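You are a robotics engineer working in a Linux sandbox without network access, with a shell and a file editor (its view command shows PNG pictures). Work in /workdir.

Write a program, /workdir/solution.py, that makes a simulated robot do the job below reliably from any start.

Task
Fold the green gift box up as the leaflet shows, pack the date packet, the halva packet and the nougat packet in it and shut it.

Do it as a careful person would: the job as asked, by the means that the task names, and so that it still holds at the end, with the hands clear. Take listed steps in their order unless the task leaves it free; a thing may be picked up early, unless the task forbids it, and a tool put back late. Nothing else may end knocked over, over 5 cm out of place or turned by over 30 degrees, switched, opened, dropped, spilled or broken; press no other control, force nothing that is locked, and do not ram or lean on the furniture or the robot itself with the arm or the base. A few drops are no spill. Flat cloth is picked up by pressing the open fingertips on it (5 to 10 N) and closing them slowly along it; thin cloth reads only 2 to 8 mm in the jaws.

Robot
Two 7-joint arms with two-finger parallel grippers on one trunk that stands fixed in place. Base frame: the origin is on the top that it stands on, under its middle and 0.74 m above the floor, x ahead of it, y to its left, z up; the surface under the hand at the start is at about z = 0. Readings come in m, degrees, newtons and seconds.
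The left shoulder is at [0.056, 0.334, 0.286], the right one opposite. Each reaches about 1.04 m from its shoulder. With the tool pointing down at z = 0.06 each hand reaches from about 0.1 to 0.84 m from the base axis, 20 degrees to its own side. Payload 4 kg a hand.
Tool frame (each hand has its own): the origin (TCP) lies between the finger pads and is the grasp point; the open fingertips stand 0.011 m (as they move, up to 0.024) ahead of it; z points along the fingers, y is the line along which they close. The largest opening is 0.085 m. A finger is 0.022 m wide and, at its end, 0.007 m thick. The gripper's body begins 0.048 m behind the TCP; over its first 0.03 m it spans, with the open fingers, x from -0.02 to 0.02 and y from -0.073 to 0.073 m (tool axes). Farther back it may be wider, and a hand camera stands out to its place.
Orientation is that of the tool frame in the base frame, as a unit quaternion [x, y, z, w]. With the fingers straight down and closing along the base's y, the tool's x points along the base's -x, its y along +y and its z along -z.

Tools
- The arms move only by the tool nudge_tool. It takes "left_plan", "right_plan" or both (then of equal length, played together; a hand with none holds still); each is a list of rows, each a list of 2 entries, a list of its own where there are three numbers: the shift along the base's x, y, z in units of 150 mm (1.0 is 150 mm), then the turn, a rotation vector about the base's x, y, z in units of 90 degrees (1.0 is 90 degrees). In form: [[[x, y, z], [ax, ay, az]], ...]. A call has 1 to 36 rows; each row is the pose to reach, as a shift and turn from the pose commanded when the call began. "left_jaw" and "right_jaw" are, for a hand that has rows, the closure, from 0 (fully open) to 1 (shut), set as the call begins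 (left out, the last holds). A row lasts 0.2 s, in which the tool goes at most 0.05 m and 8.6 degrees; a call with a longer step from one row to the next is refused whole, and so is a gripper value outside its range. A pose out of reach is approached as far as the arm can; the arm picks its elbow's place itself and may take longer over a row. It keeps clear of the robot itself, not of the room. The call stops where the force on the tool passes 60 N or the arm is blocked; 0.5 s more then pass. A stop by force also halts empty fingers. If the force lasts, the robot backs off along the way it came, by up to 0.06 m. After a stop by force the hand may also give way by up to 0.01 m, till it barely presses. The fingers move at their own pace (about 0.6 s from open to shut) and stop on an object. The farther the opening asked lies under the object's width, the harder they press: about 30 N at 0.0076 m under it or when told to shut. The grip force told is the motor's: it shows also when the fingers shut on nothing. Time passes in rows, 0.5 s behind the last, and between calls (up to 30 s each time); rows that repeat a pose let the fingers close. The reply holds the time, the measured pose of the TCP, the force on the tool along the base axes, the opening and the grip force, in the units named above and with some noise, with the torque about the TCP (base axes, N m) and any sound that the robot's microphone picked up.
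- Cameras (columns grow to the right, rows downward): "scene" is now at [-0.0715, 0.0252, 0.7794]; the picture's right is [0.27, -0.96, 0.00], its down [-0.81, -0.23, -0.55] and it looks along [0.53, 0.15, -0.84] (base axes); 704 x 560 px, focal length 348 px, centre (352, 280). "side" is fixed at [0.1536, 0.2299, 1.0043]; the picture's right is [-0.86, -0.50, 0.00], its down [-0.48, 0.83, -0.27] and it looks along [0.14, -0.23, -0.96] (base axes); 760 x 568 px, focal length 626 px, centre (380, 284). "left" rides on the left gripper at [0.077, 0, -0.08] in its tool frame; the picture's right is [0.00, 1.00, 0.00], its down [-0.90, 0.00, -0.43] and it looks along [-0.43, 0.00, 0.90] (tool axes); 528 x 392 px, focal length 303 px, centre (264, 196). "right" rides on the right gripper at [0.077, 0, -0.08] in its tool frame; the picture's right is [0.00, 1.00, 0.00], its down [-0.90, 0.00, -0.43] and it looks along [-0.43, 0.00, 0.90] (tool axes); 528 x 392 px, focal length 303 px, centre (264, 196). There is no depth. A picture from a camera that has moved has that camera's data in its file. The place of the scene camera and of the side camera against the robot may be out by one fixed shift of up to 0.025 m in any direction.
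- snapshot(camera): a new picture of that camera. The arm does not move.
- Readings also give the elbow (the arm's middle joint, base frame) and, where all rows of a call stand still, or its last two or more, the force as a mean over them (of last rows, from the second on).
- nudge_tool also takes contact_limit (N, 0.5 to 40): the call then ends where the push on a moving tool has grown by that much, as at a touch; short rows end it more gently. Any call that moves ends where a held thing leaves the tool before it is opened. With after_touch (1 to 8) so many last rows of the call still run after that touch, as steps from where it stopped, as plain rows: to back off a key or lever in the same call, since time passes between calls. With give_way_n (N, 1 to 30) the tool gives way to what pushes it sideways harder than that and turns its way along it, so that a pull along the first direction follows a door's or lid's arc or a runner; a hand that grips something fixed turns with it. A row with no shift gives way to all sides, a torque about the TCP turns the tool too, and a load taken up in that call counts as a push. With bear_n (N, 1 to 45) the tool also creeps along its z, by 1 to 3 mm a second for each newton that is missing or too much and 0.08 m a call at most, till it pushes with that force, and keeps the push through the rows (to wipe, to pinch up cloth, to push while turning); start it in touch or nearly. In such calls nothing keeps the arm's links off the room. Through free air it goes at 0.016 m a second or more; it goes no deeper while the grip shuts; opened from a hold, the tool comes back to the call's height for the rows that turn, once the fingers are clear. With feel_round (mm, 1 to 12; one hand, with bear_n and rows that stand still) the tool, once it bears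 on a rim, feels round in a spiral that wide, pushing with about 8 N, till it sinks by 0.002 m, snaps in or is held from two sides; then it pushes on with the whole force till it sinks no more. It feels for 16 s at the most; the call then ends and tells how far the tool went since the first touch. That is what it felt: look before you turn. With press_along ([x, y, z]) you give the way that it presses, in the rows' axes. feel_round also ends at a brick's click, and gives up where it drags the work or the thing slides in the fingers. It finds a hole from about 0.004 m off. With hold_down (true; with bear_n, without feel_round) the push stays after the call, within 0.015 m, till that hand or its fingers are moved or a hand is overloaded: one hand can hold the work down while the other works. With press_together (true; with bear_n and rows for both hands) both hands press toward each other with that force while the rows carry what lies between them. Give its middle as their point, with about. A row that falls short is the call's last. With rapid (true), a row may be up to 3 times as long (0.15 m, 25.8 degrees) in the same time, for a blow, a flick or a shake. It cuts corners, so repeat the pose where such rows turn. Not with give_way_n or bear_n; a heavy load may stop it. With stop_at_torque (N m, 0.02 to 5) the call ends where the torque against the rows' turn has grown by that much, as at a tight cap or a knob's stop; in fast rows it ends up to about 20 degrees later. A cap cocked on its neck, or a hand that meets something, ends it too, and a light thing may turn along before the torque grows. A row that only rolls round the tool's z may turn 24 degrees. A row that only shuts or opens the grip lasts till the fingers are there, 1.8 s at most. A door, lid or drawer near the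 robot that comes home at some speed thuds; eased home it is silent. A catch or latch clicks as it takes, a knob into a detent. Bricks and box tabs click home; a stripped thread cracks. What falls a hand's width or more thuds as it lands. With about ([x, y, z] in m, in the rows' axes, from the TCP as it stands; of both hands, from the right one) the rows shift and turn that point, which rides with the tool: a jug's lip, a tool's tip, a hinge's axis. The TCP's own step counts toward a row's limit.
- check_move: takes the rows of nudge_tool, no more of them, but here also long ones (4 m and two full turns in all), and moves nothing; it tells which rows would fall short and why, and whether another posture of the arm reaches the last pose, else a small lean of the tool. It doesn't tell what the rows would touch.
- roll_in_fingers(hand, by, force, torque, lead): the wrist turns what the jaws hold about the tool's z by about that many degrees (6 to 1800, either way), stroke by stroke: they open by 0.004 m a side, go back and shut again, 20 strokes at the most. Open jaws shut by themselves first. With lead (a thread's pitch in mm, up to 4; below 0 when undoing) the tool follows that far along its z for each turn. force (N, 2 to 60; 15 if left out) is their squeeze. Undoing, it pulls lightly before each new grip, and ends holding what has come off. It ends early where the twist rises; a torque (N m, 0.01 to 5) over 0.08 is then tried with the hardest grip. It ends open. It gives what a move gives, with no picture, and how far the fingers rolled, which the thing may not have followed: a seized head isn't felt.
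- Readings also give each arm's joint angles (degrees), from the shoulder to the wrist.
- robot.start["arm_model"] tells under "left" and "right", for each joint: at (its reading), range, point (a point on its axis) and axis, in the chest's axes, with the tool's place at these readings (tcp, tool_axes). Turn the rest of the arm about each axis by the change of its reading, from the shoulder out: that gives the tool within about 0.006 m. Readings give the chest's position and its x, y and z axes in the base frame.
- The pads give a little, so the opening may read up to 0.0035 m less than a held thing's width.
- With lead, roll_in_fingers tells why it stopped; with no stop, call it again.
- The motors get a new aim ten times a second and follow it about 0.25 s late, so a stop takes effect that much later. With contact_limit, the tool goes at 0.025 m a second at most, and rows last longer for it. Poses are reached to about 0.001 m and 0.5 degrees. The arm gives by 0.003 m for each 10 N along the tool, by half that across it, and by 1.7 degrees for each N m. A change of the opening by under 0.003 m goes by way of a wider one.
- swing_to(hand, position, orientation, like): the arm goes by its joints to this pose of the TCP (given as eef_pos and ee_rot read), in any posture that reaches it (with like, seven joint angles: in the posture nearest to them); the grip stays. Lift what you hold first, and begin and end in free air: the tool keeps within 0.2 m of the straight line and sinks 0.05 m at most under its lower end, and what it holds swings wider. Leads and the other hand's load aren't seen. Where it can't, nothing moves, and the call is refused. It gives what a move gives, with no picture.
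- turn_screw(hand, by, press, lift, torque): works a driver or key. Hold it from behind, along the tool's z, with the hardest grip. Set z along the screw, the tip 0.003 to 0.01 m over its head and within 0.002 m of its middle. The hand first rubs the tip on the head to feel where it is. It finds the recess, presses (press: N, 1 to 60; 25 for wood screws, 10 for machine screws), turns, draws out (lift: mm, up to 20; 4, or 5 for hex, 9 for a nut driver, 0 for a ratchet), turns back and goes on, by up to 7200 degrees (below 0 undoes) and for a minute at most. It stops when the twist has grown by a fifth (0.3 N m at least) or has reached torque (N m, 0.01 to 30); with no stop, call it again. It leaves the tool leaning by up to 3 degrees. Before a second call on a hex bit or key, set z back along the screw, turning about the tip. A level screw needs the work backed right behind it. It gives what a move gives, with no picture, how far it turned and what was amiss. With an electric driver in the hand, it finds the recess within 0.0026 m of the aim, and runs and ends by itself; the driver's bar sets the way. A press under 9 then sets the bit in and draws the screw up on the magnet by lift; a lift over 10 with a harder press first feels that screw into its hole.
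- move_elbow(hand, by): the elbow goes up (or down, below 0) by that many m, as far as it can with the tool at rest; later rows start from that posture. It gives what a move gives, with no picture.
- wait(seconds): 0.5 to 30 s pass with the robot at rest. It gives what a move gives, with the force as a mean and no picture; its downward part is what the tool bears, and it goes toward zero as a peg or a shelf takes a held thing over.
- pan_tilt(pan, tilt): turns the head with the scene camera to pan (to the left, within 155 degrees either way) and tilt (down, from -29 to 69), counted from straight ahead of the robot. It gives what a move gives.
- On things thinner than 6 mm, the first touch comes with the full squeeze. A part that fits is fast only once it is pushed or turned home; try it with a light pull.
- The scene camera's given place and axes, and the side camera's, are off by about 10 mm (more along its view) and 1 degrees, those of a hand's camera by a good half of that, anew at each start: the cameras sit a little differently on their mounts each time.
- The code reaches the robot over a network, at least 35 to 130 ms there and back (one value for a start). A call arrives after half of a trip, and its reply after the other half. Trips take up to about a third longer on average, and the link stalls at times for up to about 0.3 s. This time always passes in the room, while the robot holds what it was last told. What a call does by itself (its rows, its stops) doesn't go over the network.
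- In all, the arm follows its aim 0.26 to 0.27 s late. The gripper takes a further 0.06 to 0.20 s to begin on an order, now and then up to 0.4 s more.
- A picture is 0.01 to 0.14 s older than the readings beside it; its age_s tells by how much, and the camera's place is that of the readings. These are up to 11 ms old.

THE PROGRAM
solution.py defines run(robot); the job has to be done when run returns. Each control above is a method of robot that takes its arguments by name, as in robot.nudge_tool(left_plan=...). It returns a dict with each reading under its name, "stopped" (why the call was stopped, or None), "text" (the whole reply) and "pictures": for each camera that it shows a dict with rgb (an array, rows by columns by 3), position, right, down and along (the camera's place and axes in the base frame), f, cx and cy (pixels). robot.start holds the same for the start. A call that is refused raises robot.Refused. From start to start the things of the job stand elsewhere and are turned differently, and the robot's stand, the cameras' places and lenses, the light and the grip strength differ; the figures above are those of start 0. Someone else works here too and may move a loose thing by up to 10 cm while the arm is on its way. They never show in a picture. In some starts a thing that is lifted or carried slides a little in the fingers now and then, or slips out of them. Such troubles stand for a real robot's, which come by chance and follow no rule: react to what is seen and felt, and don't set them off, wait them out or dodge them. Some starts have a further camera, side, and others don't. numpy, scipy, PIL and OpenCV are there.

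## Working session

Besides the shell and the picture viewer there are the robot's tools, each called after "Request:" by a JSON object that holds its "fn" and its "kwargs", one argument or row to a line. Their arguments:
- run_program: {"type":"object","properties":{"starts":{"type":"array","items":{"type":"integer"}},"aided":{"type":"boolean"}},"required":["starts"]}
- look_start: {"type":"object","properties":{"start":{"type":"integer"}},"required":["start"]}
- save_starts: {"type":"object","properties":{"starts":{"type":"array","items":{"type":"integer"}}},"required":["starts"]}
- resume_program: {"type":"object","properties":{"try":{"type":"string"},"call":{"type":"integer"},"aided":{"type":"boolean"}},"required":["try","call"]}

Start 0 reads:
time: 0.0
left_eef_pos: [0.4729, 0.3278, 0.2798]
left_ee_rot: [0.0, 1.0, 0.0, 0.001]
left_ft_force: [-1.0, 0.0, -0.1]
left_wrist_torque: [-0.02, 0.03, -0.02]
left_opening: 0.085
left_gripper_force: 0.0
left_joint angles: [-43.8, 30.9, -69.5, 91.5, 29.5, 78.3, 150.8]
left_elbow: [0.2059, 0.4816, 0.6491]
right_eef_pos: [0.4453, -0.1151, 0.2489]
right_ee_rot: [0.0, 1.0, 0.0, 0.0]
right_ft_force: [-0.5, 0.8, 0.6]
right_wrist_torque: [0.03, 0.0, 0.0]
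right_opening: 0.0852
right_gripper_force: 0.1
right_joint angles: [8.0, 24.1, -30.5, 90.7, 12.9, 68.7, 139.0]
right_elbow: [0.2292, -0.3126, 0.6713]
chest position: [-0.0002, -0.0001, 0.2857]
chest axes: [[1.0, 0.0, 0.0], [0.0, 1.0, 0.0], [0.0, 0.0, 1.0]]
head pan, tilt: [15.9, 56.9]
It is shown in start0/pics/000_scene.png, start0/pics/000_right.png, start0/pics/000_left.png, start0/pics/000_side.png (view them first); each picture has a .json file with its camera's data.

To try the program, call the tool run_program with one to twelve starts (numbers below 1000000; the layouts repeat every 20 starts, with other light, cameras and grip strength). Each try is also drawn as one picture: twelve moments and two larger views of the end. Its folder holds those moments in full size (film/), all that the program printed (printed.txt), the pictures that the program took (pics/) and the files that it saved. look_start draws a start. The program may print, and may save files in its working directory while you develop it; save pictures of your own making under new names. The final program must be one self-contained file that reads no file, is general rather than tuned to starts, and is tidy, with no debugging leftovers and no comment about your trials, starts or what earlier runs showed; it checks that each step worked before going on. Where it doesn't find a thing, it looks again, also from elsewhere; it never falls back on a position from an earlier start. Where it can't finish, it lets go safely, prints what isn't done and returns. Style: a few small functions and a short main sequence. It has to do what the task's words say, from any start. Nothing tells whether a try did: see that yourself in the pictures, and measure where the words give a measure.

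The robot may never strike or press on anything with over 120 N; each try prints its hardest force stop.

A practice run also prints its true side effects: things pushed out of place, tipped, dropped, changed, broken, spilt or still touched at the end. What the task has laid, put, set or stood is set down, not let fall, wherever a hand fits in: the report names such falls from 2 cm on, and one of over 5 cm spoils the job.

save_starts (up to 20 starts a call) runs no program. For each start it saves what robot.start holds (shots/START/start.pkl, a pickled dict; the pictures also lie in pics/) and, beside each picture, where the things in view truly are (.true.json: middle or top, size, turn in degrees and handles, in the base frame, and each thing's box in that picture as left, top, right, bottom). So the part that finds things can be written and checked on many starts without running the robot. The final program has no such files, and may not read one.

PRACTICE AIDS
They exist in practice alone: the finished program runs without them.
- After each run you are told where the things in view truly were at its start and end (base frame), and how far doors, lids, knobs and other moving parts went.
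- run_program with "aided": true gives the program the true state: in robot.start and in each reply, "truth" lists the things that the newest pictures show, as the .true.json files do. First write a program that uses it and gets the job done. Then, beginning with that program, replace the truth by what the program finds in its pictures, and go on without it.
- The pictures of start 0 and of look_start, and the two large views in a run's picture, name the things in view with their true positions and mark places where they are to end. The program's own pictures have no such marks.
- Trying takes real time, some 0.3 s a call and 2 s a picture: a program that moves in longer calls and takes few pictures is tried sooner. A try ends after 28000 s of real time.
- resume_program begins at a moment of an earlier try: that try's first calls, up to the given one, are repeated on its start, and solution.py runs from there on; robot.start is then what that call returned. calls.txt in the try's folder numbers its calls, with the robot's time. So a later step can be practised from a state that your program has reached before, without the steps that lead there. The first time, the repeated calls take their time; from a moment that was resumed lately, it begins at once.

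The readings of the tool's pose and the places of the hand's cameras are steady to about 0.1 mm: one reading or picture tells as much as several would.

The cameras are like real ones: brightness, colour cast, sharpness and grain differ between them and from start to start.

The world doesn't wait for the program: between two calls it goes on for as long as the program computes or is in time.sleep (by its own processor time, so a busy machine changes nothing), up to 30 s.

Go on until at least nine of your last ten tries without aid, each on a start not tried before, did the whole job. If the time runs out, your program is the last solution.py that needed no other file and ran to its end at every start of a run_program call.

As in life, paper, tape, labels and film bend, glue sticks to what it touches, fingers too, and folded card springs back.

```bash
cd /workdir; ls -laR . | head -50; cat start0/pics/*.json; nproc; python3 -V
```

```text
.:
total 16
drwxr-xr-x  4 agent agent 4096 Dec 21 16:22 .
drwxr-xr-x 22 root  root  4096 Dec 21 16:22 ..
drwxr-xr-x  2 agent agent 4096 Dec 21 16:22 pics
drwxr-xr-x  3 agent agent 4096 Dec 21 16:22 start0

./pics:
total 8
drwxr-xr-x 2 agent agent 4096 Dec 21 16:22 .
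drwxr-xr-x 4 agent agent 4096 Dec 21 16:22 ..

./start0:
total 12
drwxr-xr-x 3 agent agent 4096 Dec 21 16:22 .
drwxr-xr-x 4 agent agent 4096 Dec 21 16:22 ..
drwxr-xr-x 2 agent agent 4096 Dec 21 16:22 pics

./start0/pics:
total 1660
drwxr-xr-x 2 agent agent   4096 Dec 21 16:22 .
drwxr-xr-x 3 agent agent   4096 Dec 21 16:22 ..
-rw-r--r-- 1 agent agent    194 Jan  1  1970 000_left.json
-rw-r--r-- 1 agent agent 250470 Jan  1  1970 000_left.png
-rw-r--r-- 1 agent agent    197 Jan  1  1970 000_right.json
-rw-r--r-- 1 agent agent 260036 Jan  1  1970 000_right.png
-rw-r--r-- 1 agent agent    198 Jan  1  1970 000_scene.json
-rw-r--r-- 1 agent agent 573162 Jan  1  1970 000_scene.png
-rw-r--r-- 1 agent agent    197 Jan  1  1970 000_side.json
-rw-r--r-- 1 agent agent 584654 Jan  1  1970 000_side.png
{"position": [0.3953, 0.3284, 0.3603], "right": [0.0002, 1.0, -0.0009], "down": [0.902, 0.0002, 0.4319], "along": [0.4319, -0.0009, -0.902], "f": 303.1, "cx": 264.0, "cy": 196.0, "age_s": 0.024}{"position": [0.3677, -0.1151, 0.329], "right": [0.0005, 1.0, -0.0004], "down": [0.9023, -0.0003, 0.4311], "along": [0.4311, -0.0005, -0.9023], "f": 303.1, "cx": 264.0, "cy": 196.0, "age_s": 0.046}{"position": [-0.0715, 0.0252, 0.7794], "right": [0.2734, -0.9619, 0.0], "down": [-0.8057, -0.229, -0.5463], "along": [0.5255, 0.1494, -0.8376], "f": 348.2, "cx": 352.0, "cy": 280.0, "age_s": 0.032}{"position": [0.1536, 0.2299, 1.0043], "right": [-0.8649, -0.502, 0.0], "down": [-0.4832, 0.8326, -0.2708], "along": [0.136, -0.2343, -0.9626], "f": 626.0, "cx": 380.0, "cy": 284.0, "age_s": 0.063}2
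Python 3.13.15
```

View /workdir/start0/pics/000_scene.png

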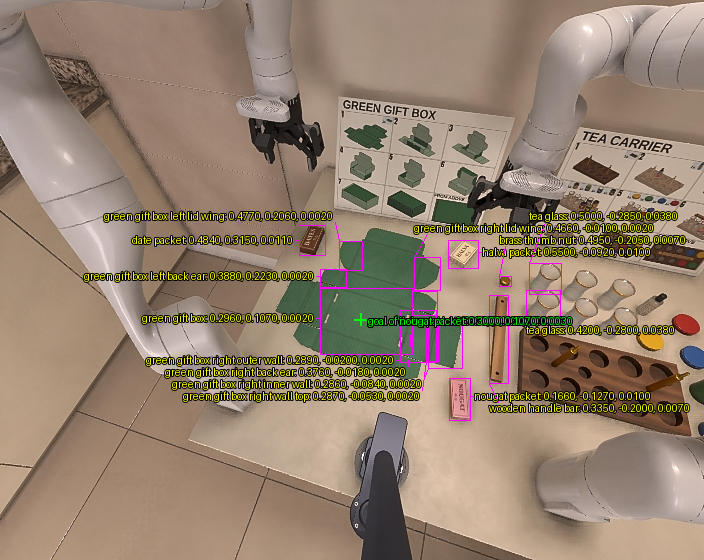

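View /workdir/start0/pics/000_side.png

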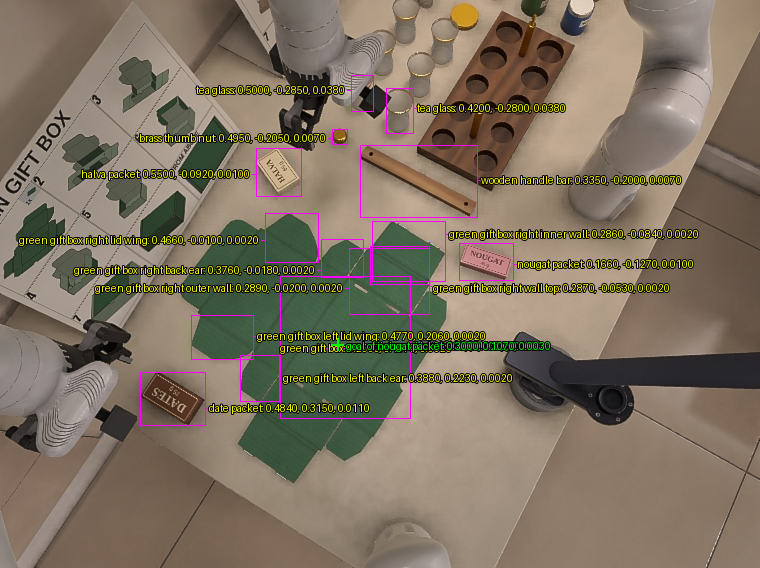

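View /workdir/start0/pics/000_left.png

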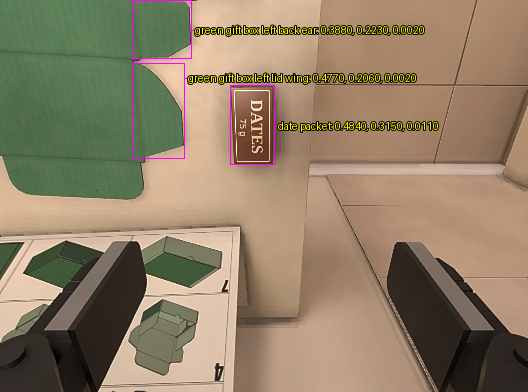

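View /workdir/start0/pics/000_right.png

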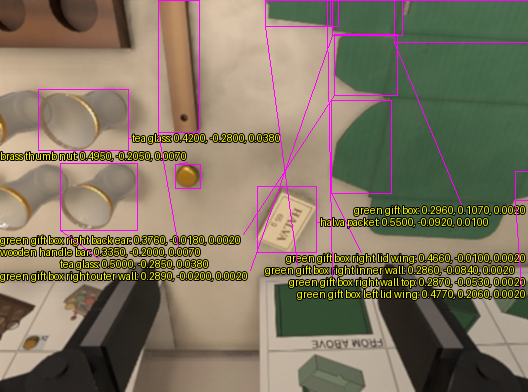

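Request:
{"fn": "save_starts", "kwargs": {
  "starts": [0,1,2,3,4,5,6,7,8,9,10,11,12,13,14,15,16,17,18,19]
}}

```text
shots/0: start.pkl, pics/000_scene.true.json, pics/000_right.true.json, pics/000_left.true.json, pics/000_side.true.json
shots/1: start.pkl, pics/000_scene.true.json, pics/000_right.true.json, pics/000_left.true.json, pics/000_side.true.json
shots/2: start.pkl, pics/000_scene.true.json, pics/000_right.true.json, pics/000_left.true.json, pics/000_side.true.json
shots/3: start.pkl, pics/000_scene.true.json, pics/000_right.true.json, pics/000_left.true.json, pics/000_side.true.json
shots/4: start.pkl, pics/000_scene.true.json, pics/000_right.true.json, pics/000_left.true.json, pics/000_side.true.json
shots/5: start.pkl, pics/000_scene.true.json, pics/000_right.true.json, pics/000_left.true.json, pics/000_side.true.json
shots/6: start.pkl, pics/000_scene.true.json, pics/000_right.true.json, pics/000_left.true.json, pics/000_side.true.json
shots/7: start.pkl, pics/000_scene.true.json, pics/000_right.true.json, pics/000_left.true.json, pics/000_side.true.json
shots/8: start.pkl, pics/000_scene.true.json, pics/000_right.true.json, pics/000_left.true.json, pics/000_side.true.json
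shots/9: start.pkl, pics/000_scene.true.json, pics/000_right.true.json, pics/000_left.true.json, pics/000_side.true.json
shots/10: start.pkl, pics/000_scene.true.json, pics/000_right.true.json, pics/000_left.true.json, pics/000_side.true.json
shots/11: start.pkl, pics/000_scene.true.json, pics/000_right.true.json, pics/000_left.true.json, pics/000_side.true.json
shots/12: start.pkl, pics/000_scene.true.json, pics/000_right.true.json, pics/000_left.true.json, pics/000_side.true.json
shots/13: start.pkl, pics/000_scene.true.json, pics/000_right.true.json, pics/000_left.true.json, pics/000_side.true.json
shots/14: start.pkl, pics/000_scene.true.json, pics/000_right.true.json, pics/000_left.true.json, pics/000_side.true.json
shots/15: start.pkl, pics/000_scene.true.json, pics/000_right.true.json, pics/000_left.true.json, pics/000_side.true.json
shots/16: start.pkl, pics/000_scene.true.json, pics/000_right.true.json, pics/000_left.true.json, pics/000_side.true.json
shots/17: start.pkl, pics/000_scene.true.json, pics/000_right.true.json, pics/000_left.true.json, pics/000_side.true.json
shots/18: start.pkl, pics/000_scene.true.json, pics/000_right.true.json, pics/000_left.true.json, pics/000_side.true.json
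shots/19: start.pkl, pics/000_scene.true.json, pics/000_right.true.json, pics/000_left.true.json, pics/000_side.true.json
```

```bash
cd /workdir; ls shots/0 shots/0/pics; cat shots/0/pics/000_scene.true.json; echo; python3 -c "
import pickle
s=pickle.load(open('shots/0/start.pkl','rb'))
for k,v in s.items():
    if k=='pictures':
        for c,p in v.items(): print(c,{a:(b if a!='rgb' else b.shape) for a,b in p.items()})
    else: print(k,v)
"; pip list 2>/dev/null
```

```text
shots/0:
pics
start.pkl

shots/0/pics:
000_left.json
000_left.png
000_left.true.json
000_right.json
000_right.png
000_right.true.json
000_scene.json
000_scene.png
000_scene.true.json
000_side.json
000_side.png
000_side.true.json
{"time_s": 0.0, "things": [{"name": "green gift box", "centre": [0.296, 0.107, 0.002], "size": [0.196, 0.118, 0.003], "yaw": -93.0, "tilt": 0, "foot_top_z": [0.0, 0.003], "box": [320, 288, 412, 354]}, {"name": "date packet", "centre": [0.484, 0.315, 0.011], "size": [0.085, 0.045, 0.022], "yaw": 0.0, "tilt": 0, "foot_top_z": [0.0, 0.022], "box": [299, 225, 325, 255]}, {"name": "green gift box inside", "top": [0.3, 0.107, 0.003], "size": [0.152, 0.091], "yaw": -93.0}, {"name": "halva packet", "centre": [0.55, -0.092, 0.01], "size": [0.07, 0.045, 0.02], "yaw": -25.0, "tilt": 0, "foot_top_z": [0.0, 0.02], "box": [448, 240, 478, 268]}, {"name": "nougat packet", "centre": [0.166, -0.127, 0.01], "size": [0.08, 0.034, 0.02], "yaw": -169.0, "tilt": 0, "foot_top_z": [0.0, 0.02], "box": [449, 378, 470, 420]}, {"name": "brass thumb nut", "centre": [0.495, -0.205, 0.007], "size": [0.025, 0.025, 0.013], "yaw": 0.0, "tilt": 0, "foot_top_z": [0.0, 0.013], "box": [499, 276, 511, 286]}, {"name": "green gift box right lid wing", "centre": [0.466, -0.01, 0.002], "handles": [[0.477, -0.03, 0.002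]], "moves": "turns", "axis": [-1.0, 0.05, 0.0], "pivot": [0.464, 0.011, 0.002], "now": 0.0, "shut_open": [90.0, 0.0], "box": [414, 257, 440, 290]}, {"name": "tea glass", "centre": [0.42, -0.28, 0.038], "size": [0.047, 0.047, 0.077], "yaw": 0.0, "tilt": 0, "foot_top_z": [0.0, 0.077], "box": [526, 290, 560, 321]}, {"name": "green gift box right back ear", "centre": [0.376, -0.018, 0.002], "handles": [[0.371, -0.039, 0.002]], "moves": "turns", "axis": [-1.0, 0.05, 0.0], "pivot": [0.379, 0.008, 0.002], "now": 0.0, "shut_open": [90.0, 0.0], "box": [412, 291, 437, 315]}, {"name": "wooden handle bar", "centre": [0.335, -0.2, 0.007], "size": [0.216, 0.024, 0.013], "yaw": 0.0, "tilt": 0, "foot_top_z": [0.0, 0.013], "box": [489, 295, 508, 383]}, {"name": "tea glass", "centre": [0.5, -0.285, 0.038], "size": [0.047, 0.047, 0.077], "yaw": 0.0, "tilt": 0, "foot_top_z": [0.0, 0.077], "box": [529, 263, 561, 294]}, {"name": "green gift box right inner wall", "centre": [0.286, -0.084, 0.002], "handles": [[0.285, -0.105, 0.002]], "moves": "turns", "axis": [-1.0, 0.05, 0.0], "pivot": [0.287, -0.056, 0.002], "now": 0.0, "shut_open": [90.0, 0.0], "box": [428, 319, 462, 368]}, {"name": "green gift box right wall top", "centre": [0.287, -0.053, 0.002], "moves": "turns", "axis": [-1.0, 0.05, 0.0], "pivot": [0.288, -0.049, 0.002], "now": 0.0, "shut_open": [90.0, 0.0], "box": [426, 318, 438, 361]}, {"name": "green gift box left lid wing", "centre": [0.477, 0.206, 0.002], "handles": [[0.49, 0.225, 0.002]], "moves": "turns", "axis": [1.0, -0.05, 0.0], "pivot": [0.473, 0.185, 0.002], "now": 0.0, "shut_open": [90.0, 0.0], "box": [339, 241, 362, 270]}, {"name": "green gift box right outer wall", "centre": [0.289, -0.02, 0.002], "moves": "turns", "axis": [-1.0, 0.05, 0.0], "pivot": [0.291, 0.009, 0.002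], "now": -0.0, "shut_open": [90.0, 0.0], "box": [400, 310, 436, 362]}, {"name": "green gift box left back ear", "centre": [0.388, 0.223, 0.002], "handles": [[0.385, 0.244, 0.002]], "moves": "turns", "axis": [1.0, -0.05, 0.0], "pivot": [0.389, 0.197, 0.002], "now": 0.0, "shut_open": [90.0, 0.0], "box": [320, 269, 346, 287]}]}
stopped None
text time: 0.0
left_eef_pos: [0.4729, 0.3278, 0.2798]
left_ee_rot: [0.0, 1.0, 0.0, 0.001]
left_ft_force: [-1.0, 0.0, -0.1]
left_wrist_torque: [-0.02, 0.03, -0.02]
left_opening: 0.085
left_gripper_force: 0.0
left_joint angles: [-43.8, 30.9, -69.5, 91.5, 29.5, 78.3, 150.8]
left_elbow: [0.2059, 0.4816, 0.6491]
right_eef_pos: [0.4453, -0.1151, 0.2489]
right_ee_rot: [0.0, 1.0, 0.0, 0.0]
right_ft_force: [-0.5, 0.8, 0.6]
right_wrist_torque: [0.03, 0.0, 0.0]
right_opening: 0.0852
right_gripper_force: 0.1
right_joint angles: [8.0, 24.1, -30.5, 90.7, 12.9, 68.7, 139.0]
right_elbow: [0.2292, -0.3126, 0.6713]
chest position: [-0.0002, -0.0001, 0.2857]
chest axes: [[1.0, 0.0, 0.0], [0.0, 1.0, 0.0], [0.0, 0.0, 1.0]]
head pan, tilt: [15.9, 56.9]
time 0.0
left_eef_pos [0.4729, 0.3278, 0.2798]
left_ee_rot [0.0, 1.0, 0.0, 0.001]
left_ft_force [-1.0, 0.0, -0.1]
left_wrist_torque [-0.02, 0.03, -0.02]
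left_opening 0.085
left_gripper_force 0.0
left_joint angles [-43.8, 30.9, -69.5, 91.5, 29.5, 78.3, 150.8]
left_elbow [0.2059, 0.4816, 0.6491]
right_eef_pos [0.4453, -0.1151, 0.2489]
right_ee_rot [0.0, 1.0, 0.0, 0.0]
right_ft_force [-0.5, 0.8, 0.6]
right_wrist_torque [0.03, 0.0, 0.0]
right_opening 0.0852
right_gripper_force 0.1
right_joint angles [8.0, 24.1, -30.5, 90.7, 12.9, 68.7, 139.0]
right_elbow [0.2292, -0.3126, 0.6713]
chest position [-0.0002, -0.0001, 0.2857]
chest axes [[1.0, 0.0, 0.0], [0.0, 1.0, 0.0], [0.0, 0.0, 1.0]]
head pan, tilt [15.9, 56.9]
scene {'position': array([-0.0715,  0.0252,  0.7794]), 'right': array([ 0.2734, -0.9619,  0.    ]), 'down': array([-0.8057, -0.229 , -0.5463]), 'along': array([ 0.5255,  0.1494, -0.8376]), 'f': 348.2, 'cx': 352.0, 'cy': 280.0, 'age_s': 0.032, 'rgb': (560, 704, 3)}
right {'position': array([ 0.3677, -0.1151,  0.329 ]), 'right': array([ 5.e-04,  1.e+00, -4.e-04]), 'down': array([ 9.023e-01, -3.000e-04,  4.311e-01]), 'along': array([ 4.311e-01, -5.000e-04, -9.023e-01]), 'f': 303.1, 'cx': 264.0, 'cy': 196.0, 'age_s': 0.046, 'rgb': (392, 528, 3)}
left {'position': array([0.3953, 0.3284, 0.3603]), 'right': array([ 2.e-04,  1.e+00, -9.e-04]), 'down': array([9.020e-01, 2.000e-04, 4.319e-01]), 'along': array([ 4.319e-01, -9.000e-04, -9.020e-01]), 'f': 303.1, 'cx': 264.0, 'cy': 196.0, 'age_s': 0.024, 'rgb': (392, 528, 3)}
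side {'position': array([0.1536, 0.2299, 1.0043]), 'right': array([-0.8649, -0.502 ,  0.    ]), 'down': array([-0.4832,  0.8326, -0.2708]), 'along': array([ 0.136 , -0.2343, -0.9626]), 'f': 626.0, 'cx': 380.0, 'cy': 284.0, 'age_s': 0.063, 'rgb': (568, 760, 3)}
arm_model {'left': {'at': [-43.83, 30.95, -69.51, 91.46, 29.49, 78.29, 150.84], 'range': [[-175.0, 175.0], [-126.0, 126.0], [-175.0, 175.0], [2.0, 145.0], [-175.0, 175.0], [-117.0, 117.0], [-175.0, 175.0]], 'point': [[0.06, 0.33, -0.1283], [0.0563, 0.3339, 0.0], [0.1299, 0.4134, 0.1805], [0.2058, 0.4832, 0.364], [0.382, 0.3787, 0.325], [0.4725, 0.328, 0.3036], [0.4727, 0.3278, 0.1361]], 'axis': [[0.0, 0.0, -1.0], [-0.6925, 0.7214, 0.0], [0.371, 0.3562, 0.8576], [0.3371, 0.8089, -0.4817], [0.8556, -0.4767, -0.2019], [0.4869, 0.8735, 0.0005], [0.0012, -0.0001, -1.0]], 'slides': [False, False, False, False, False, False, False], 'tcp': [0.4728, 0.3278, -0.0059], 'tool_axes': [[-1.0, -0.0004, -0.0012], [-0.0004, 1.0, -0.0001], [0.0012, -0.0001, -1.0]]}, 'right': {'at': [7.98, 24.08, -30.54, 90.71, 12.85, 68.71, 138.99], 'range': [[-175.0, 175.0], [-126.0, 126.0], [-175.0, 175.0], [2.0, 145.0], [-175.0, 175.0], [-117.0, 117.0], [-175.0, 175.0]], 'point': [[0.06, -0.33, -0.1283], [0.0607, -0.3353, 0.0], [0.1466, -0.3297, 0.1921], [0.228, -0.3128, 0.3855], [0.3708, -0.1803, 0.3112], [0.4452, -0.1154, 0.2728], [0.4451, -0.1152, 0.1053]], 'axis': [[0.0, 0.0, 1.0], [-0.1388, 0.9903, 0.0], [-0.4041, -0.0566, -0.913], [-0.5789, 0.7886, 0.2073], [-0.7032, -0.6115, 0.3628], [-0.6562, 0.7546, 0.0], [-0.0002, -0.0002, 1.0]], 'slides': [False, False, False, False, False, False, False], 'tcp': [0.4452, -0.1152, -0.0367], 'tool_axes': [[-1.0, 0.0, -0.0002], [0.0, 1.0, 0.0002], [0.0002, 0.0002, -1.0]]}}
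```

```bash
cd /workdir; mkdir -p v; python3 -c "
from PIL import Image
import pickle
for j in range(2):
  W=Image.new('RGB',(704*3,560*3)) 
  for i in range(9):
    s=pickle.load(open(f'shots/{j*9+i}/start.pkl','rb'))
    im=Image.fromarray(s['pictures']['scene']['rgb'])
    W.paste(im,(704*(i%3),560*(i//3)))
  W.save(f'v/m{j}.png')
"
```

```text
(no output)
```

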